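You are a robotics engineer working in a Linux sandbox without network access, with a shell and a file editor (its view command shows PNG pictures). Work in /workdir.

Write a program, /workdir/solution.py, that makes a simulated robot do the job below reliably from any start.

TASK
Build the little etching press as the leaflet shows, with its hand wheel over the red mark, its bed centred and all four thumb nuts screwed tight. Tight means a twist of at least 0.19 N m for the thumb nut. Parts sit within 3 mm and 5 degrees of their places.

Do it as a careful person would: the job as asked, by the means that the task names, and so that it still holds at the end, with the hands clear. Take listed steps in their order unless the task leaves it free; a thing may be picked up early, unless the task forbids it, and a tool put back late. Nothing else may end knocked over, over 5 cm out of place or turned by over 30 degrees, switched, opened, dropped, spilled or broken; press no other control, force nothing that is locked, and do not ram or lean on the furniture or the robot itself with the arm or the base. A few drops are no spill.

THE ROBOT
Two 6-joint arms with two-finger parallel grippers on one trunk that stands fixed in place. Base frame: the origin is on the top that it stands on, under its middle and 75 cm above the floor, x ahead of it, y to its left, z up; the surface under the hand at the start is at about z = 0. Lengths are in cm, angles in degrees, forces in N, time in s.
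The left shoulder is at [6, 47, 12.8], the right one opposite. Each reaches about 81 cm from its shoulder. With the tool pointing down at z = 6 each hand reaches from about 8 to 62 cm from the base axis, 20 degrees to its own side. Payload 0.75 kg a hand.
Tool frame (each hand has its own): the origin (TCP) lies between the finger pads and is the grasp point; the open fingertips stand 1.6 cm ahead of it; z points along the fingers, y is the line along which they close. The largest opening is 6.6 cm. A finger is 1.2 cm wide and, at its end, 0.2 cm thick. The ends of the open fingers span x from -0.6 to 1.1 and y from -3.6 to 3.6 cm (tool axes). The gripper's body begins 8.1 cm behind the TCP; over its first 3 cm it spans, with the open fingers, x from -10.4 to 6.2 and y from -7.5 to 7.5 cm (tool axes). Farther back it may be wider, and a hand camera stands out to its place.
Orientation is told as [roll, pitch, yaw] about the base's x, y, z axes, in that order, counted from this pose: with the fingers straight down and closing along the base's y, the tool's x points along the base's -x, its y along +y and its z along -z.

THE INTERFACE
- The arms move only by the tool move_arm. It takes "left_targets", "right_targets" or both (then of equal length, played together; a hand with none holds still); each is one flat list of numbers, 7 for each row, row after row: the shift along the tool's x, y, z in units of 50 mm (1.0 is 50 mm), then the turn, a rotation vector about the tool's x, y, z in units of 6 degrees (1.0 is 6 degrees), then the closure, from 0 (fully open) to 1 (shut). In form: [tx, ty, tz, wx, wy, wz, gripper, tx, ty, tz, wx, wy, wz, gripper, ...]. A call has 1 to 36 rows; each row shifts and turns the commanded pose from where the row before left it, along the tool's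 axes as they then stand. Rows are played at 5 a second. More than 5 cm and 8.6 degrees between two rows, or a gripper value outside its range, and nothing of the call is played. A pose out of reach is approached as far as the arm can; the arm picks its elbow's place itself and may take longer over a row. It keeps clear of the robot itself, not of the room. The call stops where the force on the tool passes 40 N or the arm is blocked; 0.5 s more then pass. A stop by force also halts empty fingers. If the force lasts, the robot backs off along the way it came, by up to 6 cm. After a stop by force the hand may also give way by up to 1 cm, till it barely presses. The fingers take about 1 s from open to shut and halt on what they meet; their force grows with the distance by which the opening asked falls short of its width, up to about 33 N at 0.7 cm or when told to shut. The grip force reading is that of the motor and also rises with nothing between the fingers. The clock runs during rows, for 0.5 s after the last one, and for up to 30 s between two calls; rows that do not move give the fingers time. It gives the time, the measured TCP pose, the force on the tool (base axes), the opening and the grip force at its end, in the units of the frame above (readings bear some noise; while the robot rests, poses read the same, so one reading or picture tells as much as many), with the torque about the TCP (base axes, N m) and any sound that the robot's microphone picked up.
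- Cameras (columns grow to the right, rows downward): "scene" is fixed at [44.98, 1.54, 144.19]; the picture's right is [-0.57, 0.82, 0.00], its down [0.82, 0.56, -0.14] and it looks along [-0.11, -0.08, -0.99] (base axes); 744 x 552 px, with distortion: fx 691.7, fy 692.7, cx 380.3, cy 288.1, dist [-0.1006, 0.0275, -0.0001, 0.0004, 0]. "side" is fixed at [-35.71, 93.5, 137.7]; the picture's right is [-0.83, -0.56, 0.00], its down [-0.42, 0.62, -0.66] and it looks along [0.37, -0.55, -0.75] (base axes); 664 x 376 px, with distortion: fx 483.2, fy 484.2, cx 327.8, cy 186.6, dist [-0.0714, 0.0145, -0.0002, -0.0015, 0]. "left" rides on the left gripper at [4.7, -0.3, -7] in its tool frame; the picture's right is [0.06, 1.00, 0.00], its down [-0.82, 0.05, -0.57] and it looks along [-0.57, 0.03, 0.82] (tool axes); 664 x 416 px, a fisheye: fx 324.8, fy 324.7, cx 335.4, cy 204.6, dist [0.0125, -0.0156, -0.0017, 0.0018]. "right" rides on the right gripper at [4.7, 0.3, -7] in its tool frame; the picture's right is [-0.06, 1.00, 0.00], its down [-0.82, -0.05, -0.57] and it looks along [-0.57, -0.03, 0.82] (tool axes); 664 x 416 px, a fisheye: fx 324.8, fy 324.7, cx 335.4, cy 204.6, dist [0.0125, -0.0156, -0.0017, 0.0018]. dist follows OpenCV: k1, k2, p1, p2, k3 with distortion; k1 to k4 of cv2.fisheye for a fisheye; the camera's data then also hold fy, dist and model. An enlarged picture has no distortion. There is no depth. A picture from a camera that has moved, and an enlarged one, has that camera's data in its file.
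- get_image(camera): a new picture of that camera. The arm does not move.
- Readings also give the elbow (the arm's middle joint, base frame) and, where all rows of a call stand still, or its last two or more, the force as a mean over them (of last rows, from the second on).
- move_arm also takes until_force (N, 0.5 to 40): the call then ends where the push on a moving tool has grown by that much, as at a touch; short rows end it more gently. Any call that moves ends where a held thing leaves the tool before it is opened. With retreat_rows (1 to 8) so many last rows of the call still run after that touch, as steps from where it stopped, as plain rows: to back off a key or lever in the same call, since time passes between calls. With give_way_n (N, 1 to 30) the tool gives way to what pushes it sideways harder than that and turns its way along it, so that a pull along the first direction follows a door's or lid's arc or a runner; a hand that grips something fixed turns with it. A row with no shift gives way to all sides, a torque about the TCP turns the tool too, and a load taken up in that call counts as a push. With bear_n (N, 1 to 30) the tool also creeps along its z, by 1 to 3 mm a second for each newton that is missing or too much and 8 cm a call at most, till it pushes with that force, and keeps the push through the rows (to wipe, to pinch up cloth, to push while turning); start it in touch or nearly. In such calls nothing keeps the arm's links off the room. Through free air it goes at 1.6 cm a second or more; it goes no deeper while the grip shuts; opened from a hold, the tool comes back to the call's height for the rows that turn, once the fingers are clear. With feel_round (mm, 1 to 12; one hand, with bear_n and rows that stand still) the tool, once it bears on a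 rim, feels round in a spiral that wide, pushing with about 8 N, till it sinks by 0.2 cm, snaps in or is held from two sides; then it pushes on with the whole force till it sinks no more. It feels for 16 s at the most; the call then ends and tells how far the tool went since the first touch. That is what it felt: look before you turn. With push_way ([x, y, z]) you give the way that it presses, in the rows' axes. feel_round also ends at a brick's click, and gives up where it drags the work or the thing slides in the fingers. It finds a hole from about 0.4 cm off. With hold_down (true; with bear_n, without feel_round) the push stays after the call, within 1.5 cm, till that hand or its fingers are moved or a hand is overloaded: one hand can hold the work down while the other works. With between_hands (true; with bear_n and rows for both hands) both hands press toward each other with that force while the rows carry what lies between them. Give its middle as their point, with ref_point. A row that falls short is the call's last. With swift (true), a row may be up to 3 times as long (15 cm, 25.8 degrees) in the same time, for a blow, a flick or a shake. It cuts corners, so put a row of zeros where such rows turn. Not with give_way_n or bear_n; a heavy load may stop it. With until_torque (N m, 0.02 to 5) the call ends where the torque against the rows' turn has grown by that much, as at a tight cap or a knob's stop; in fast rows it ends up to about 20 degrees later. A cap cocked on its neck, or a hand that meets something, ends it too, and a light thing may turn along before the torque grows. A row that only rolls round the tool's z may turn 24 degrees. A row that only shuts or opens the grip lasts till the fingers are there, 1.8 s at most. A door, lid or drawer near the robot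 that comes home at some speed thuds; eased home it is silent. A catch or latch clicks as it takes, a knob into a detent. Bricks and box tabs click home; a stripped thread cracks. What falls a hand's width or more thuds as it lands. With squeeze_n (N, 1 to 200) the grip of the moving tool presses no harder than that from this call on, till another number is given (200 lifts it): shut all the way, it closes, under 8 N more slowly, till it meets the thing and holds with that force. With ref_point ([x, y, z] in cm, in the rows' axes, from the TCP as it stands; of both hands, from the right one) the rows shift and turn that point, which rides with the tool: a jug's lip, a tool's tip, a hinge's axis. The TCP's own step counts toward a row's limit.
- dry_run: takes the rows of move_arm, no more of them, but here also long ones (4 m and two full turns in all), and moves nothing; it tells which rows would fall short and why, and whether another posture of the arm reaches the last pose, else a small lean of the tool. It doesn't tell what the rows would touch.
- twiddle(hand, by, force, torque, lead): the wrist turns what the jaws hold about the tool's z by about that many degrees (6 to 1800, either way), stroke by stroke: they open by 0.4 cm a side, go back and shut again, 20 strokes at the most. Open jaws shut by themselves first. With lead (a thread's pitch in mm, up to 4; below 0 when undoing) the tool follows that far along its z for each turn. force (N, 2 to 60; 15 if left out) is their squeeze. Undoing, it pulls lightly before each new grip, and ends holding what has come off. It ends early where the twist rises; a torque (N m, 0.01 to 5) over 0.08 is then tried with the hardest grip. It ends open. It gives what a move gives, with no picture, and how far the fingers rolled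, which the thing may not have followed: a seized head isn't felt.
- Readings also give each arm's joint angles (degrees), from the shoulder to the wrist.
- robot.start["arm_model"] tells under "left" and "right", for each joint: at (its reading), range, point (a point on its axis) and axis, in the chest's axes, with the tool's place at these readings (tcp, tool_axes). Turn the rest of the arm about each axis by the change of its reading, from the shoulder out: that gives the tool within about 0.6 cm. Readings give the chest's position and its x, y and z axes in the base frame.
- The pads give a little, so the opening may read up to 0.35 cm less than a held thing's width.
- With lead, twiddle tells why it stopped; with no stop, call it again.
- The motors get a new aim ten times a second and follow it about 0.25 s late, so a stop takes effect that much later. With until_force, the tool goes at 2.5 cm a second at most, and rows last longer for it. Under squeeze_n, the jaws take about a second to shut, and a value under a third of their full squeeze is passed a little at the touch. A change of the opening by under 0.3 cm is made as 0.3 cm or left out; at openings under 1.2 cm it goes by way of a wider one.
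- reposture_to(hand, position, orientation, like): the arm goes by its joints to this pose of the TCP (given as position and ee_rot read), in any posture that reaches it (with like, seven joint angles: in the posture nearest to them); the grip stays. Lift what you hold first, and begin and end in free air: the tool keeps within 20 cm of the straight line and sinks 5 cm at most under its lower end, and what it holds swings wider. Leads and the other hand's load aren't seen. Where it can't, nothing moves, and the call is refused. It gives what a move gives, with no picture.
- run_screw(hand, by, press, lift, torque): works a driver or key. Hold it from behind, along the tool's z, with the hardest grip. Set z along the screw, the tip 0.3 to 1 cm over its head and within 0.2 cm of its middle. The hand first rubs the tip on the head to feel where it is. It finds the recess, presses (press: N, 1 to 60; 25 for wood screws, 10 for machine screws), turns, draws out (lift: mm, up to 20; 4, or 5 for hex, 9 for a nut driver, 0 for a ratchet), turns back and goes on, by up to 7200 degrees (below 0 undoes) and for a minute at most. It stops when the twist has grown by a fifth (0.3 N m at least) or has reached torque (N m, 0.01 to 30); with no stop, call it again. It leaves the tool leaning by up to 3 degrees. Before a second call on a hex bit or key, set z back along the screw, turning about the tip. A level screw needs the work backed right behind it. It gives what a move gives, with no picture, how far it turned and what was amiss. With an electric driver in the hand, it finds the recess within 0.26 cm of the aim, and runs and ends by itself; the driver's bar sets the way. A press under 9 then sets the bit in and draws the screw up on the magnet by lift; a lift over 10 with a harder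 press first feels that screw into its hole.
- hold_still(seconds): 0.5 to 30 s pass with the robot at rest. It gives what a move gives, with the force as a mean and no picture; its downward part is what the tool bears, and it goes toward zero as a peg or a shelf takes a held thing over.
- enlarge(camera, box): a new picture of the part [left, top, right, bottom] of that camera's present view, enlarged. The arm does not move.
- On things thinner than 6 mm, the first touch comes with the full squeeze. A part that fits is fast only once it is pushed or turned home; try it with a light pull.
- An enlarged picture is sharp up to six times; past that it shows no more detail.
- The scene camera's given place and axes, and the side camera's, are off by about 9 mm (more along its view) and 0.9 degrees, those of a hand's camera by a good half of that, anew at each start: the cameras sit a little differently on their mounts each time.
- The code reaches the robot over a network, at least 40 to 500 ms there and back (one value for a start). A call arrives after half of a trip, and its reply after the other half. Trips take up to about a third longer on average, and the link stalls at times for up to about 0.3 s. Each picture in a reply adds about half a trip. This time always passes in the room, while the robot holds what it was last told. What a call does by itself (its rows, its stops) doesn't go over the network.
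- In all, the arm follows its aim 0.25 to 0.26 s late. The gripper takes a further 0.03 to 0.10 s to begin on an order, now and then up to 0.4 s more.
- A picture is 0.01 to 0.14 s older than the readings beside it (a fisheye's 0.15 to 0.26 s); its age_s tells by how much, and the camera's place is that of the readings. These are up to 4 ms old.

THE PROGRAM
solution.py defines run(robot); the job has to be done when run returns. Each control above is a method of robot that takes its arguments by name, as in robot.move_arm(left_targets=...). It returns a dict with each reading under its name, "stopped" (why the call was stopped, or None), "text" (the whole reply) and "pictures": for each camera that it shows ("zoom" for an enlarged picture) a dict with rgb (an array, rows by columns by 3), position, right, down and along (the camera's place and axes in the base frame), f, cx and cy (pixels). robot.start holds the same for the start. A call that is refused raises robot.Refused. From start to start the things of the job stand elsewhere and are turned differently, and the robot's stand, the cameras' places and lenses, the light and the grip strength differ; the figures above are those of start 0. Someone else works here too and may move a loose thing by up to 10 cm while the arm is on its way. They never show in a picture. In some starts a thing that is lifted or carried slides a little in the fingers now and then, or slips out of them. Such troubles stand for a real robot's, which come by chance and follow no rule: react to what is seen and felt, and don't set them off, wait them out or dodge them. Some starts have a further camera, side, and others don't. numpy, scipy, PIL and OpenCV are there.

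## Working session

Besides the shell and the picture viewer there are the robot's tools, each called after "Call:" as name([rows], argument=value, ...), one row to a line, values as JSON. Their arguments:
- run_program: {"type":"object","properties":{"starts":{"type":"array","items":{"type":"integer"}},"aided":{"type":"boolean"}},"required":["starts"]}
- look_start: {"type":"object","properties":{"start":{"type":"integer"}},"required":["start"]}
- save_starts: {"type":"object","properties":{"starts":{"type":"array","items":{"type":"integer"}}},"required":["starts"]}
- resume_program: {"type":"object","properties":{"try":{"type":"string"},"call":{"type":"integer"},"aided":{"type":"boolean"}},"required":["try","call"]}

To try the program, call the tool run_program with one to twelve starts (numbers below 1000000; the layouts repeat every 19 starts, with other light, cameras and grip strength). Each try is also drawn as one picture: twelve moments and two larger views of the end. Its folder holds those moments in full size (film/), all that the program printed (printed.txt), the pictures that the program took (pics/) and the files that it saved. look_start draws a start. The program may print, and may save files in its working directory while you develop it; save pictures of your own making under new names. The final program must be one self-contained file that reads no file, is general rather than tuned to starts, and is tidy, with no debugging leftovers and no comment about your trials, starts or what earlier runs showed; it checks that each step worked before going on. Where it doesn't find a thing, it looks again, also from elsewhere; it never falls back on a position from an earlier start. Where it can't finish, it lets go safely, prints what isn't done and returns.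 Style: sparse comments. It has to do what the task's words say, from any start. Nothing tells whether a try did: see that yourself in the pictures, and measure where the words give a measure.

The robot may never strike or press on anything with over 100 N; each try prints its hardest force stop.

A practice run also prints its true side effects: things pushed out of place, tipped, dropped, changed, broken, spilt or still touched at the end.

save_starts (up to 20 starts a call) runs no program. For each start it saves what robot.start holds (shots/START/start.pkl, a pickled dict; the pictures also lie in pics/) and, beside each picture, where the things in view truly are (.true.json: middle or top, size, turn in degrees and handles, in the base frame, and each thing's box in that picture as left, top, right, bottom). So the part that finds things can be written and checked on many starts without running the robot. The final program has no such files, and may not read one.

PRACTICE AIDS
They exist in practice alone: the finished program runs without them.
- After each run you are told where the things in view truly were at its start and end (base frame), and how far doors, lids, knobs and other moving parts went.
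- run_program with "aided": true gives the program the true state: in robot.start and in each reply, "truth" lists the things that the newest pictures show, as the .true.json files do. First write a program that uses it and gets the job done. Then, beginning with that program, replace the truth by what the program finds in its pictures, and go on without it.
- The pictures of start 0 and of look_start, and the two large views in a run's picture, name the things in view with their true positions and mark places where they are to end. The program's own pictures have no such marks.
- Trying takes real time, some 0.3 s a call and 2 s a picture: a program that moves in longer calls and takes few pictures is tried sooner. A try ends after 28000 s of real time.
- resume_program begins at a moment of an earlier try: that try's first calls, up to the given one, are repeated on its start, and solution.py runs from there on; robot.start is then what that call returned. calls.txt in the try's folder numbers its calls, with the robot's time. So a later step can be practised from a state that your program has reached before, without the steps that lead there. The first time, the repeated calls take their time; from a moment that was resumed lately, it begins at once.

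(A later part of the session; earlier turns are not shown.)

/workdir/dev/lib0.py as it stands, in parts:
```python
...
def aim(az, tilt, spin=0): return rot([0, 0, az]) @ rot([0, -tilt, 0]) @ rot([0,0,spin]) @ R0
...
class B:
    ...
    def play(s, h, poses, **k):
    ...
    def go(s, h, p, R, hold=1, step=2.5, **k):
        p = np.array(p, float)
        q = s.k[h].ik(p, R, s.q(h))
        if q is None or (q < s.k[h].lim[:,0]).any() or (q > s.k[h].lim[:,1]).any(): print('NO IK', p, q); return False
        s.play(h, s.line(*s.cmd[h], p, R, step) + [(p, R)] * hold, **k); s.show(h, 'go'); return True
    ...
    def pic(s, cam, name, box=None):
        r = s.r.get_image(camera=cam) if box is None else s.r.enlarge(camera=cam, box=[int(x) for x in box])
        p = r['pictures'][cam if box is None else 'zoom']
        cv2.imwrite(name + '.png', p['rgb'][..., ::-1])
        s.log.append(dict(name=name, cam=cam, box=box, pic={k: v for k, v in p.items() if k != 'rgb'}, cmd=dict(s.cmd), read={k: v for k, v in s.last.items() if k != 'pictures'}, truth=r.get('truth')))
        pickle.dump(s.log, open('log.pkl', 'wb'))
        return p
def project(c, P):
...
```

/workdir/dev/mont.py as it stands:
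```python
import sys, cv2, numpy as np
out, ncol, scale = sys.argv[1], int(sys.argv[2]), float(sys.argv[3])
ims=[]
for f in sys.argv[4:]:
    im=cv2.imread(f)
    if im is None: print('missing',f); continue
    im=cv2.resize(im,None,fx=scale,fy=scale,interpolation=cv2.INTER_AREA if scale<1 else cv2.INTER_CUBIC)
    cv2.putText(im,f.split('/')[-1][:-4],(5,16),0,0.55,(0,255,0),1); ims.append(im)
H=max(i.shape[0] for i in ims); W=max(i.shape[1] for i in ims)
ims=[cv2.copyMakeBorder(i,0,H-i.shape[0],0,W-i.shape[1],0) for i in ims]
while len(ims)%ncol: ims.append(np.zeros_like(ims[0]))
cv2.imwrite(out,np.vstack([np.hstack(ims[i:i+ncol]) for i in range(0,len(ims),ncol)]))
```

Call:
run_program(starts=[8,6,14], aided=true)

```text
start 8: the program ran to its end; ended at 177 s after 138 calls; force stops 0; side effects: none; picture: runs/005_start8/film.png
truly, at the start (base frame, cm): bearing block middle [27.3, 6.5, 2.3], turned -90.0 degrees; bearing block middle [27.3, 11.5, 2.3], turned -90.0 degrees; bearing block middle [25.6, 15.5, 2.3], turned -88.0 degrees; bearing block middle [45.6, 16.3, 2.3], turned 174.0 degrees; lower press roller middle [37.9, 12.0, 2.6], turned -180.0 degrees; thin bed roller middle [35.8, 27.0, 2.0], turned -180.0 degrees; thin bed roller middle [41.8, 27.0, 2.0], turned -180.0 degrees; spacer sleeve middle [18.6, -8.5, 0.7], turned -165.0 degrees; spacer sleeve middle [18.6, -15.9, 0.7], turned 171.0 degrees; spacer sleeve middle [24.3, -46.3, 1.5], turned -138.0 degrees; spacer sleeve middle [18.2, -50.0, 0.7], turned -130.0 degrees; press bed middle [40.8, -19.9, 1.4], turned -97.0 degrees; top press roller middle [39.9, -36.6, 3.9], turned -180.0 degrees; bridge bar middle [35.0, 37.2, 0.5], turned 90.0 degrees; bridge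 bar middle [27.0, 27.0, 1.3], turned -105.0 degrees; thumb nut middle [47.3, -10.0, 1.7], turned 160.0 degrees
truly, at the end (base frame, cm): bearing block middle [27.3, 6.5, 2.3], turned -90.0 degrees; bearing block middle [27.3, 11.5, 2.3], turned -90.0 degrees; bearing block middle [25.6, 15.5, 2.3], turned -88.0 degrees; bearing block middle [45.6, 16.3, 2.3], turned 174.0 degrees; lower press roller middle [37.9, 12.0, 2.6], turned -180.0 degrees; thin bed roller middle [35.8, 27.0, 2.0], turned -180.0 degrees; thin bed roller middle [41.8, 27.0, 2.0], turned -180.0 degrees; spacer sleeve middle [18.6, -8.5, 0.7], turned -165.0 degrees; spacer sleeve middle [18.6, -15.9, 0.7], turned 171.0 degrees; spacer sleeve middle [24.3, -46.3, 1.5], turned -138.0 degrees; spacer sleeve middle [18.2, -50.0, 0.7], turned -130.0 degrees; press bed middle [40.8, -19.9, 1.4], turned -97.0 degrees; top press roller middle [39.9, -36.6, 3.9], turned -180.0 degrees; bridge bar middle [35.0, 37.2, 0.5], turned 90.0 degrees; bridge bar middle [27.0, 27.0, 1.3], turned -105.0 degrees; thumb nut middle [47.3, -10.0, 1.7], turned 160.0 degrees
[-2.0, -4.5, -1.1] T[0.05, -0.02, -0.03] dq[ 0.4   0.24  0.85 -0.89 -0.38  0.73] w6.6
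 142.2 go [27.94 -4.12 16.29] dp[ 0.14 -0.39 -0.52] dR[-1.3  -0.44 -0.27] F[-2.4, -3.0, 0.1] T[-0.08, 0.04, 0.04] dq[ 0.    0.25  0.6  -0.86  0.19  0.24] w6.6
 144.1 go [27.7  -5.17 19.3 ] dp[-0.16  0.01 -1.49] dR[-2.19 -0.1  -0.31] F[-0.3, -0.1, -1.8] T[0.04, -0.02, 0.02] dq[ 0.6   1.3   0.88 -1.03 -0.14  0.88] w6.6
 147.4 go [ 26.52 -11.22  19.9 ] dp[-0.1   0.18 -0.86] dR[-1.72  0.02 -0.32] F[2.1, 3.3, 1.2] T[-0.07, -0.02, -0.04] dq[ 0.71  1.22 -0.09 -1.03  0.45  1.12] w6.6
 149.4 go [ 30.01 -12.66  26.43] dp[-0.15  0.07 -0.46] dR[-1.   -0.19  0.01] F[-2.4, -2.6, -1.5] T[0.04, -0.04, -0.01] dq[ 0.58  0.13  0.59 -0.8  -0.15  0.46] w6.6
 153.5 go [20.55 -3.03 17.71] dp[ 0.18 -0.4  -0.79] dR[-1.25 -0.45 -0.33] F[0.0, -4.0, -1.8] T[0.02, 0.04, 0.02] dq[-0.01  0.28  1.25 -0.67 -0.1   0.48] w6.6
 156.4 go [ 27.12 -10.32  18.59] dp[ 0.09  0.06 -1.  ] dR[-1.35  0.01 -0.19] F[1.2, 2.7, -0.5] T[-0.04, 0.0, -0.07] dq[ 0.28  1.2   0.22 -0.74 -0.18  0.62] w6.6
 158.3 go [ 28.94 -14.44  22.18] dp[-0.03  0.04 -0.94] dR[-1.79  0.01 -0.39] F[0.6, 1.0, -0.3] T[0.04, -0.06, -0.04] dq[ 0.69  1.03  0.37 -1.29 -0.01  1.15] w6.6
 160.3 go [ 30.21 -13.58  16.96] dp[ 0.21 -0.28 -0.04] dR[-0.51 -0.3  -0.  ] F[0.0, -0.5, 1.0] T[-0.03, 0.01, 0.02] dq[-0.29 -0.    0.14 -0.48  0.21 -0.16] w6.6
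 162.4 hy [ 29.74 -13.51  15.74] dp[-0.26 -0.21 -1.26] dR[-2.17  0.6  -0.36] F[0.3, 0.7, -1.5] T[-0.01, 0.04, -0.03] dq[ 0.51  1.2   0.74 -0.88  0.31  1.04] w6.6
 164.7 hy [ 30.35 -13.4   17.01] dp[ 0.35 -0.1   0.01] dR[-0.6  -0.93  0.02] F[1.1, 0.0, 1.2] T[0.02, -0.04, 0.04] dq[ 0.01  0.1  -0.16 -1.08  0.01  0.24] w6.6
 166.9 hy [ 29.73 -13.61  16.64] dp[-0.27 -0.31 -0.36] dR[-1.44 -0.27  0.56] F[-1.3, -2.7, -0.9] T[-0.12, -0.01, 0.02] dq[ 0.51 -0.    0.64 -0.98  0.41  0.14] w6.6
 169.2 hy [ 30.24 -13.35  16.17] dp[ 0.24 -0.05 -0.83] dR[-1.05 -0.14 -0.87] F[1.5, 3.6, 0.3] T[0.07, 0.02, -0.04] dq[ 0.11  1.    0.14 -0.88 -0.29  1.14] w6.6
 171.5 hy [ 29.91 -13.19  16.22] dp[-0.09  0.11 -0.78] dR[-1.51  0.05 -0.22] F[1.3, 2.6, 0.6] T[-0.07, 0.0, -0.07] dq[ 0.61  1.2  -0.16 -0.88  0.31  1.04] w6.6
 173.8 hy [ 30.13 -13.74  16.43] dp[ 0.13 -0.44 -0.57] dR[-0.97 -0.1  -0.15] F[-0.6, -1.6, -0.6] T[0.05, 0.04, 0.04] dq[-0.19  0.1   0.94 -0.68 -0.19  0.24] w6.6
 176.6 go [ 29.99 -34.78  21.89] dp[-0.01  0.22 -0.11] dR[-0.2 -0.2 -0.1] F[2.1, 2.2, 0.5] T[-0.01, -0.01, -0.05] dq[ 0.65  0.1   0.08 -0.32 -0.33  0.8 ] w6.6

start 6: the program ran to its end; ended at 180 s after 138 calls; force stops 0; side effects: none; picture: runs/005_start6/film.png
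truly, at the start (base frame, cm): bearing block middle [27.3, 15.0, 2.3], turned -27.0 degrees; bearing block middle [22.0, 25.1, 2.3], turned -91.0 degrees; bearing block middle [46.8, 4.2, 2.3], turned -4.0 degrees; bearing block middle [47.4, 14.1, 2.3], turned -30.0 degrees; lower press roller middle [37.9, 17.0, 2.6], turned 180.0 degrees; thin bed roller middle [35.8, 32.0, 2.0], turned 180.0 degrees; thin bed roller middle [41.8, 32.0, 2.0], turned 180.0 degrees; spacer sleeve middle [27.2, -21.6, 1.5], turned 164.0 degrees; spacer sleeve middle [45.3, -28.6, 1.5], turned -125.0 degrees; spacer sleeve middle [24.5, -42.1, 1.5], turned 69.0 degrees; spacer sleeve middle [5.7, -35.6, 0.7], turned -35.0 degrees; press bed middle [33.3, -16.3, 1.4], turned -90.0 degrees; top press roller middle [39.9, -31.6, 3.9], turned -180.0 degrees; bridge bar middle [34.9, 46.8, 0.5], turned 95.0 degrees; bridge bar middle [28.7, 33.3, 1.3], turned 103.0 degrees; thumb nut middle [18.7, -27.9, 0.9], turned 106.0 degrees
truly, at the end (base frame, cm): bearing block middle [27.3, 15.0, 2.3], turned -27.0 degrees; bearing block middle [22.0, 25.1, 2.3], turned -91.0 degrees; bearing block middle [46.8, 4.2, 2.3], turned -4.0 degrees; bearing block middle [47.4, 14.1, 2.3], turned -30.0 degrees; lower press roller middle [37.9, 17.0, 2.6], turned 180.0 degrees; thin bed roller middle [35.8, 32.0, 2.0], turned 180.0 degrees; thin bed roller middle [41.8, 32.0, 2.0], turned 180.0 degrees; spacer sleeve middle [27.2, -21.6, 1.5], turned 164.0 degrees; spacer sleeve middle [45.3, -28.6, 1.5], turned -125.0 degrees; spacer sleeve middle [24.5, -42.1, 1.5], turned 69.0 degrees; spacer sleeve middle [5.7, -35.6, 0.7], turned -35.0 degrees; press bed middle [33.3, -16.3, 1.4], turned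 -90.0 degrees; top press roller middle [39.9, -31.6, 3.9], turned -180.0 degrees; bridge bar middle [34.9, 46.8, 0.5], turned 95.0 degrees; bridge bar middle [28.7, 33.3, 1.3], turned 103.0 degrees; thumb nut middle [18.7, -27.9, 0.9], turned 106.0 degrees
[-1.35 -0.12 -0.11] F[-1.8, -3.3, -2.3] T[0.03, -0.07, -0.06] dq[ 0.54  0.3   0.92 -0.89 -0.06  0.53] w6.59
 146.1 go [21.01 -4.59 18.31] dp[ 0.1  -0.32 -0.48] dR[-1.22 -0.6   0.06] F[-1.0, -4.0, -1.9] T[0.0, 0.01, 0.04] dq[ 0.11  0.19  0.97 -0.76  0.03  0.06] w6.59
 149.8 go [30.89 -9.46 20.54] dp[-0.22 -0.21 -0.48] dR[-0.81 -0.14 -0.2 ] F[-2.7, -2.3, -1.9] T[0.0, -0.03, -0.05] dq[ 0.33 -0.08  1.   -0.8  -0.37  0.52] w6.59
 152.3 go [25.89 -6.8  18.19] dp[ 0.24  0.07 -0.77] dR[-1.56  0.05  0.2 ] F[1.8, 4.6, 0.5] T[-0.06, 0.07, 0.03] dq[-0.1   1.41 -0.53 -0.54  0.64 -0.2 ] w6.59
 154.2 go [33.19 -8.46 22.37] dp[-0.17 -0.1  -0.26] dR[-0.98 -0.28 -0.17] F[-3.5, -3.1, -2.5] T[-0.01, 0.0, -0.04] dq[ 0.46  0.12  0.37 -0.82  0.17  0.49] w6.59
 156.9 go [24.36 -5.3  22.39] dp[ 0.09 -0.1  -0.83] dR[-1.49 -0.08  0.07] F[-1.5, -3.3, -2.5] T[0.04, 0.05, 0.0] dq[ 0.05  0.7   0.58 -0.5   0.09 -0.02] w6.59
 160.3 go [33.08 -4.86 18.71] dp[-0.11 -0.04 -0.37] dR[-1.11 -0.25 -0.1 ] F[-3.0, -4.2, -1.9] T[0.01, -0.03, -0.03] dq[ 0.45  0.33  0.1  -0.84  0.28  0.44] w6.59
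 162.4 go [25.41 -4.29 24.38] dp[ 0.29  0.26 -1.23] dR[-1.87  0.09  0.25] F[1.7, 3.4, 0.2] T[0.04, 0.04, 0.04] dq[ 0.    1.76 -0.35 -0.6   0.29 -0.33] w6.59
 164.3 go [30.04 -8.03 16.09] dp[ 0.04  0.27 -0.91] dR[-1.34  0.14  0.52] F[1.6, 4.6, 0.0] T[-0.06, 0.05, 0.0] dq[ 0.29  1.53 -0.53 -0.48  0.24 -0.23] w6.59
 166.3 hy [29.79 -8.43 15.64] dp[-0.21 -0.13 -1.36] dR[-2.22  0.68 -0.35] F[-0.6, 0.3, -1.4] T[-0.04, 0.05, -0.06] dq[ 0.39  1.53  0.37 -0.68  0.54  0.77] w6.59
 168.4 hy [30.43 -8.25 17.17] dp[0.43 0.05 0.17] dR[-0.35 -0.78  0.08] F[1.8, 1.3, 0.8] T[0.01, -0.05, 0.04] dq[-0.11  0.33 -0.73 -0.78  0.24 -0.13] w6.59
 170.5 hy [29.84 -8.54 16.53] dp[-0.16 -0.24 -0.47] dR[-1.54 -0.1   0.67] F[-2.6, -2.6, -1.3] T[-0.07, -0.03, 0.03] dq[ 0.39  0.33  0.27 -0.78  0.64 -0.33] w6.59
 172.6 hy [30.36 -8.25 16.23] dp[ 0.36  0.05 -0.77] dR[-1.07  0.08 -0.65] F[2.6, 3.4, -0.1] T[0.05, 0.01, -0.08] dq[-0.11  1.33 -0.53 -0.58  0.24  0.57] w6.59
 174.7 hy [30.07 -8.14 16.22] dp[ 0.07  0.16 -0.78] dR[-1.27 -0.16 -0.3 ] F[1.3, 4.2, 1.4] T[-0.03, -0.01, -0.07] dq[ 0.39  1.33 -0.43 -0.88  0.24  0.87] w6.59
 176.8 hy [30.08 -8.62 16.63] dp[ 0.08 -0.32 -0.37] dR[-0.97 -0.1   0.25] F[-1.9, -2.4, -1.7] T[0.04, -0.02, 0.07] dq[-0.11  0.13  0.47 -0.48  0.14 -0.23] w6.59
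 179.9 go [ 30.16 -34.81  21.98] dp[ 0.16  0.19 -0.02] dR[-0.2 -0.4 -0.1] F[2.6, 2.0, 2.0] T[-0.01, -0.05, -0.07] dq[ 0.52  0.21 -0.18 -0.42 -0.37  0.57] w6.59

start 14: the program ran to its end; ended at 170 s after 138 calls; force stops 0; side effects: none; picture: runs/005_start14/film.png
truly, at the start (base frame, cm): bearing block middle [47.4, 8.1, 2.3], turned -9.0 degrees; bearing block middle [27.3, 11.5, 2.3], turned -90.0 degrees; bearing block middle [27.3, 16.5, 2.3], turned -90.0 degrees; bearing block middle [18.6, 16.6, 1.5], turned 4.0 degrees; lower press roller middle [37.8, 12.0, 2.6], turned -180.0 degrees; thin bed roller middle [35.8, 27.0, 2.0], turned -180.0 degrees; thin bed roller middle [41.8, 27.0, 2.0], turned -180.0 degrees; spacer sleeve middle [18.2, -18.5, 0.7], turned -14.0 degrees; spacer sleeve middle [20.2, -30.5, 0.7], turned 47.0 degrees; spacer sleeve middle [25.4, -47.0, 1.5], turned -126.0 degrees; spacer sleeve middle [18.9, -43.6, 0.7], turned 103.0 degrees; press bed middle [36.4, -22.0, 1.4], turned -103.0 degrees; top press roller middle [39.9, -36.6, 3.9], turned -180.0 degrees; bridge bar middle [27.3, 26.5, 1.3], turned -90.0 degrees; bridge bar middle [29.3, 36.8, 1.0], turned 144.0 degrees; thumb nut middle [45.9, -39.1, 1.7], turned -160.0 degrees
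truly, at the end (base frame, cm): bearing block middle [47.4, 8.1, 2.3], turned -9.0 degrees; bearing block middle [27.3, 11.5, 2.3], turned -90.0 degrees; bearing block middle [27.3, 16.5, 2.3], turned -90.0 degrees; bearing block middle [18.6, 16.6, 1.5], turned 4.0 degrees; lower press roller middle [37.8, 12.0, 2.6], turned -180.0 degrees; thin bed roller middle [35.8, 27.0, 2.0], turned -180.0 degrees; thin bed roller middle [41.8, 27.0, 2.0], turned -180.0 degrees; spacer sleeve middle [18.2, -18.5, 0.7], turned -14.0 degrees; spacer sleeve middle [20.2, -30.5, 0.7], turned 47.0 degrees; spacer sleeve middle [25.4, -47.0, 1.5], turned -126.0 degrees; spacer sleeve middle [18.9, -43.6, 0.7], turned 103.0 degrees; press bed middle [36.4, -22.0, 1.4], turned -103.0 degrees; top press roller middle [39.9, -36.6, 3.9], turned -180.0 degrees; bridge bar middle [27.3, 26.5, 1.3], turned -90.0 degrees; bridge bar middle [29.3, 36.8, 1.0], turned 144.0 degrees; thumb nut middle [45.9, -39.1, 1.7], turned -160.0 degrees
0] T[0.01, -0.02, -0.02] dq[ 0.17 -0.18  1.02 -0.59 -0.32  0.59] w6.59
 136.2 go [27.82 -4.01 16.48] dp[ 0.02 -0.28 -0.33] dR[-1.07 -0.06 -0.  ] F[-0.4, -3.8, -0.3] T[-0.05, 0.04, 0.0] dq[-0.02  0.23  0.37 -0.37  0.45 -0.08] w6.59
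 138.0 go [27.69 -5.09 19.39] dp[-0.17  0.09 -1.4 ] dR[-1.85  0.35 -0.25] F[-0.6, -0.2, -1.2] T[0.01, -0.03, -0.01] dq[ 0.48  1.38  0.56 -0.54  0.01  0.65] w6.59
 141.2 go [ 26.51 -11.2   20.19] dp[-0.11  0.2  -0.57] dR[-1.12 -0.02 -0.31] F[1.2, 3.5, 1.4] T[-0.05, 0.03, -0.04] dq[ 0.58  0.91 -0.14 -0.73  0.22  0.98] w6.59
 143.1 go [ 29.92 -12.87  26.62] dp[-0.24 -0.14 -0.27] dR[-0.58 -0.35 -0.3 ] F[-2.7, -2.9, -2.8] T[0.01, -0.06, -0.03] dq[ 0.45 -0.48  1.16 -0.61 -0.39  0.52] w6.59
 147.1 go [20.55 -2.98 18.05] dp[ 0.18 -0.35 -0.45] dR[-0.83 -0.4  -0.37] F[-0.6, -1.5, 0.0] T[-0.06, 0.01, -0.03] dq[-0.13  0.06  0.82 -0.48  0.05  0.38] w6.59
 150.0 go [ 27.04 -10.05  19.08] dp[ 0.01  0.33 -0.51] dR[-0.61 -0.15 -0.22] F[1.5, 2.8, 0.8] T[-0.01, -0.06, -0.05] dq[ 0.45  0.99 -0.24 -0.63 -0.12  0.78] w6.59
 151.7 go [ 28.98 -14.29  22.62] dp[ 0.01  0.19 -0.5 ] dR[-0.64  0.1  -0.25] F[1.2, 1.5, 0.4] T[0.01, -0.05, -0.03] dq[ 0.36  0.73  0.11 -0.49 -0.24  0.59] w6.59
 153.7 go [ 30.15 -13.4   17.21] dp[ 0.15 -0.1   0.21] dR[-0.07 -0.27  0.06] F[-0.5, -0.4, 0.4] T[0.02, 0.02, 0.01] dq[-0.12 -0.1  -0.22 -0.28  0.17 -0.2 ] w6.59
 155.7 hy [ 29.76 -13.46  15.89] dp[-0.24 -0.16 -1.11] dR[-1.73  0.62 -0.19] F[-0.3, 0.7, -1.4] T[-0.02, 0.05, -0.04] dq[ 0.38  1.    0.68 -0.48  0.07  0.7 ] w6.59
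 157.9 hy [ 30.17 -13.29  17.15] dp[0.17 0.01 0.15] dR[-0.05 -0.49  0.15] F[0.2, 0.0, 0.7] T[0.0, -0.03, 0.02] dq[-0.02 -0.   -0.12 -0.38 -0.03 -0.1 ] w6.59
 160.1 hy [ 29.75 -13.57  16.68] dp[-0.25 -0.27 -0.32] dR[-0.87 -0.27  0.25] F[-2.3, -2.5, -0.6] T[-0.09, 0.01, 0.06] dq[ 0.38 -0.2   0.88 -0.78 -0.03  0.3 ] w6.59
 162.3 hy [ 30.29 -13.34  16.5 ] dp[ 0.29 -0.04 -0.5 ] dR[-0.71  0.05 -0.6 ] F[2.3, 3.8, 0.7] T[0.02, 0.01, -0.04] dq[-0.22  0.8  -0.12 -0.48 -0.03  0.5 ] w6.59
 164.6 hy [ 29.97 -13.1   16.5 ] dp[-0.03  0.2  -0.5 ] dR[-1.05 -0.14 -0.37] F[1.9, 3.9, 1.0] T[-0.07, 0.01, -0.02] dq[ 0.58  1.   -0.32 -0.88  0.27  1.1 ] w6.59
 166.7 hy [ 30.06 -13.68  16.75] dp[ 0.06 -0.38 -0.25] dR[-0.58  0.01 -0.29] F[-1.6, -3.0, -1.2] T[0.06, -0.01, 0.05] dq[-0.22 -0.2   0.68 -0.28 -0.03  0.1 ] w6.59
 169.7 go [ 29.85 -34.78  21.94] dp[-0.15  0.22 -0.06] dR[ 0.  -0.2  0.2] F[2.1, 0.8, 0.5] T[-0.01, -0.06, -0.02] dq[ 0.6  -0.08  0.2  -0.12 -0.26  0.43] w6.59
```

```bash
cd /workdir; ls -ld --time-style=full-iso runs/*; grep hy runs/*_start14/printed.txt
```

```text
drwxr-xr-x 4 agent agent 4096 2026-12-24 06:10:04.102409193 +0000 runs/002_start6
drwxr-xr-x 4 agent agent 4096 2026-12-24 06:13:16.698400544 +0000 runs/003_start8
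drwxr-xr-x 4 agent agent 4096 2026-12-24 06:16:58.398390588 +0000 runs/004_start8
drwxr-xr-x 4 agent agent 4096 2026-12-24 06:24:35.674370052 +0000 runs/005_start14
drwxr-xr-x 4 agent agent 4096 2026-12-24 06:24:38.438369928 +0000 runs/005_start6
drwxr-xr-x 4 agent agent 4096 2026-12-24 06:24:37.006369992 +0000 runs/005_start8
  72.9 hy [29.91  0.8  15.14] dp[-0.09  0.1  -1.86] dR[2.72 0.16 0.27] F[0.8, -1.1, -1.0] T[0.01, 0.03, 0.02] dq[ 0.43  1.92  0.28 -1.09  0.36  0.69] w6.59
  75.1 hy [30.34  0.72 16.48] dp[ 0.34  0.02 -0.52] dR[ 0.89 -0.63 -0.11] F[0.4, -0.8, 0.9] T[0.0, -0.05, -0.04] dq[ 0.03  0.82 -0.32 -0.89  0.06 -0.11] w6.59
  77.3 hy [29.95  0.92 16.13] dp[-0.05  0.22 -0.87] dR[ 1.48 -0.41 -0.74] F[-2.2, 3.3, -0.8] T[0.01, -0.02, -0.01] dq[ 0.33  0.42  0.98 -0.99 -0.24 -0.41] w6.59
  79.4 hy [30.31  0.63 15.58] dp[ 0.31 -0.07 -1.42] dR[ 1.45 -0.26  0.34] F[1.5, -4.0, 0.3] T[-0.06, 0.0, 0.03] dq[ 0.03  1.62 -0.02 -0.89 -0.34  0.49] w6.59
  81.7 hy [30.03  0.53 15.88] dp[ 0.03 -0.17 -1.12] dR[ 1.7  -0.41  0.19] F[1.7, -3.1, 0.3] T[0.03, -0.01, 0.05] dq[ 0.53  1.62 -0.52 -1.19  0.36  0.69] w6.59
  83.9 hy [30.2   1.   16.01] dp[ 0.2   0.3  -0.99] dR[ 1.44 -0.26 -0.26] F[-0.5, 1.8, -0.8] T[-0.05, 0.02, -0.05] dq[-0.07  0.62  0.88 -0.79 -0.24 -0.31] w6.59
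 155.7 hy [ 29.76 -13.46  15.89] dp[-0.24 -0.16 -1.11] dR[-1.73  0.62 -0.19] F[-0.3, 0.7, -1.4] T[-0.02, 0.05, -0.04] dq[ 0.38  1.    0.68 -0.48  0.07  0.7 ] w6.59
 157.9 hy [ 30.17 -13.29  17.15] dp[0.17 0.01 0.15] dR[-0.05 -0.49  0.15] F[0.2, 0.0, 0.7] T[0.0, -0.03, 0.02] dq[-0.02 -0.   -0.12 -0.38 -0.03 -0.1 ] w6.59
 160.1 hy [ 29.75 -13.57  16.68] dp[-0.25 -0.27 -0.32] dR[-0.87 -0.27  0.25] F[-2.3, -2.5, -0.6] T[-0.09, 0.01, 0.06] dq[ 0.38 -0.2   0.88 -0.78 -0.03  0.3 ] w6.59
 162.3 hy [ 30.29 -13.34  16.5 ] dp[ 0.29 -0.04 -0.5 ] dR[-0.71  0.05 -0.6 ] F[2.3, 3.8, 0.7] T[0.02, 0.01, -0.04] dq[-0.22  0.8  -0.12 -0.48 -0.03  0.5 ] w6.59
 164.6 hy [ 29.97 -13.1   16.5 ] dp[-0.03  0.2  -0.5 ] dR[-1.05 -0.14 -0.37] F[1.9, 3.9, 1.0] T[-0.07, 0.01, -0.02] dq[ 0.58  1.   -0.32 -0.88  0.27  1.1 ] w6.59
 166.7 hy [ 30.06 -13.68  16.75] dp[ 0.06 -0.38 -0.25] dR[-0.58  0.01 -0.29] F[-1.6, -3.0, -1.2] T[0.06, -0.01, 0.05] dq[-0.22 -0.2   0.68 -0.28 -0.03  0.1 ] w6.59
```

```bash
cd /workdir; cat dev/lib0.py > solution.py; cat >> solution.py <<'E'
def run(robot):
    b = B(robot); b.show = lambda *a: None
    def look(h, name, C, az, tilt, dist, size, lead=0.25):
        R = aim(az, tilt); C = np.array(C, float)
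        view = R @ np.array([-lead, 0, 1.]); view /= np.linalg.norm(view)
        p = C - view * dist - R @ [4.7, 0, -7]
        p0, Ra = b.cmd[h]
        if np.linalg.norm(p[:2] - p0[:2]) > 6:
            b.go(h, [p0[0], p0[1], max(p0[2], 16)], Ra, hold=0); b.go(h, [p[0], p[1], max(p[2], 16)], R, hold=0)
        if not b.go(h, p, R, hold=2): return
        c = b.pic(h, name); u = project(c, C)[0]; s = size
        u = np.clip(u, [s, s], [664 - s, 416 - s])
        b.pic(h, name + 'z', [u[0]-s, u[1]-s, u[0]+s, u[1]+s])
    b.go('left', [30, 30, 22], aim(0, 0)); b.go('right', [30, -35, 22], aim(0, 0))
    h = 'left'
    look(h, 'blk0', [27.3, 21.5, 3], -80, 35, 16, 110)
    look(h, 'blk1', [27.3, 21.5, 3], -60, 0, 15, 120, 0.35)
    look(h, 'blk2', [44.7, 37.1, 1], -20, 0, 15, 120, 0.35)
    look(h, 'blk3', [44.7, 37.1, 1], 20, 25, 16, 120, 0.35)
    look(h, 'thin0', [35.8, 27, 2], 0, 0, 15, 110, 0.35)
    look(h, 'thin1', [35.8, 27, 2], -60, 20, 16, 110, 0.35)
    look(h, 'low0', [37.8, 12, 2.6], 0, 0, 17, 130, 0.35)
    look(h, 'low1', [37.8, 13, 2.6], -70, 25, 19, 130, 0.35)
    look(h, 'bar0', [27.3, 26.5, 1.5], -80, 0, 15, 120, 0.35)
    look(h, 'bar1', [27.3, 26.5, 1.5], -10, 20, 16, 120, 0.35)
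    b.go(h, [27, 26, 18], aim(0, 0))
    h = 'right'
    look(h, 'nut0', [18.1, -15.7, 1], 80, 45, 14, 60, 0.35)
    look(h, 'nut1', [18.1, -15.7, 1], 80, 0, 13, 60, 0.3)
    look(h, 'slv0', [23.4, -32.2, 1.5], 40, 0, 13, 55, 0.3)
    look(h, 'slv1', [20.1, -38.4, 0.8], 70, 0, 13, 55, 0.3)
    look(h, 'top0', [39.9, -36.6, 3.9], 0, 0, 20, 140, 0.4)
    look(h, 'top1', [39.9, -36.6, 3.9], 50, 25, 22, 140, 0.4)
    look(h, 'bed0', [34.3, -19.2, 2], 90, 0, 22, 160, 0.45)
    look(h, 'frk0', [25.8, -6.3, 4], 80, 35, 21, 70, 0.35)
    look(h, 'frk1', [25.8, -6.3, 4], 10, 15, 17, 90, 0.35)
    look(h, 'tip0', [30.3, -11.3, 11.5], 60, 45, 14, 55, 0.35)
    b.go(h, [25, -25, 20], aim(60, 30))
    b.go('left', [25, 8, 22], aim(0, 0))
    b.go(h, [25, -17, 20], aim(90, 70), hold=2)
    b.pic(h, 'g0'); b.pic(h, 'g0z', [180, 0, 480, 300])
    b.go('left', [25, 8, 22], aim(-90, 0), hold=2)
    b.pic(h, 'g1'); b.pic(h, 'g1z', [180, 0, 480, 300])
    b.go('left', [25, 8, 22], aim(-135, 0), hold=2)
    b.pic(h, 'g2z', [180, 0, 480, 300])
    b.go('left', [25, 8, 22], aim(-45, 0), hold=2)
    b.pic(h, 'g3z', [180, 0, 480, 300])
    b.go('left', [20, 25, 10], aim(-45, 0), hold=2)
    for g in (0, 0.35, 0.7, 1):
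        b.g['left'] = g; b.play('left', [b.cmd['left']] * 3); b.pic('left', f'f{g}'); b.pic('left', f'f{g}z', [200, 110, 470, 380]); print(g, b.last['left_grip_width'])
E
```

```text
(no output)
```

Call:
run_program(starts=[17], aided=true)

```text
start 17: the program ran to its end; ended at 145 s after 116 calls; force stops 0; side effects: none; picture: runs/006_start17/film.png
truly, at the start (base frame, cm): bearing block middle [51.4, 21.6, 2.1], turned 49.0 degrees; bearing block middle [44.7, 37.1, 0.9], turned -82.0 degrees; bearing block middle [29.7, 10.8, 2.3], turned -76.0 degrees; bearing block middle [27.3, 21.5, 2.3], turned -90.0 degrees; lower press roller middle [37.8, 12.0, 2.6], turned -180.0 degrees; thin bed roller middle [35.8, 27.0, 2.0], turned -180.0 degrees; thin bed roller middle [41.8, 27.0, 2.0], turned -180.0 degrees; spacer sleeve middle [23.4, -32.2, 1.5], turned 138.0 degrees; spacer sleeve middle [51.2, -29.5, 0.7], turned 92.0 degrees; spacer sleeve middle [19.2, -43.9, 0.7], turned 65.0 degrees; spacer sleeve middle [20.1, -38.4, 0.7], turned -94.0 degrees; press bed middle [34.3, -19.2, 1.4], turned 95.0 degrees; top press roller middle [39.9, -36.6, 3.9], turned -180.0 degrees; bridge bar middle [27.3, 26.5, 1.3], turned -90.0 degrees; bridge bar middle [27.0, 35.8, 1.1], turned 146.0 degrees; thumb nut middle [18.1, -15.7, 0.9], turned 106.0 degrees
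truly, at the end (base frame, cm): bearing block middle [51.4, 21.6, 2.1], turned 49.0 degrees; bearing block middle [44.7, 37.1, 0.9], turned -82.0 degrees; bearing block middle [29.7, 10.8, 2.3], turned -76.0 degrees; bearing block middle [27.3, 21.5, 2.3], turned -90.0 degrees; lower press roller middle [37.8, 12.0, 2.6], turned -180.0 degrees; thin bed roller middle [35.8, 27.0, 2.0], turned -180.0 degrees; thin bed roller middle [41.8, 27.0, 2.0], turned -180.0 degrees; spacer sleeve middle [23.4, -32.2, 1.5], turned 138.0 degrees; spacer sleeve middle [51.2, -29.5, 0.7], turned 92.0 degrees; spacer sleeve middle [19.2, -43.9, 0.7], turned 65.0 degrees; spacer sleeve middle [20.1, -38.4, 0.7], turned -94.0 degrees; press bed middle [34.3, -19.2, 1.4], turned 95.0 degrees; top press roller middle [39.9, -36.6, 3.9], turned -180.0 degrees; bridge bar middle [27.3, 26.5, 1.3], turned -90.0 degrees; bridge bar middle [27.0, 35.8, 1.1], turned 146.0 degrees; thumb nut middle [18.1, -15.7, 0.9], turned 106.0 degrees
0 6.6
0.35 4.29
0.7 2.0
1 0.0
```

```bash
cd /workdir; R=runs/006_start17; python3 dev/mont.py pics/m.png 4 0.75 $R/{blk0,blk1,blk2,blk3,thin0,low0,low1,bar0,nut0,nut1,slv0,slv1,top0,frk0,frk1,tip0}z.png;  python3 dev/mont.py pics/m2.png 3 1 $R/{g0,g1,g3,f0,f0.7,f1}z.png
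```

```text
(no output)
```

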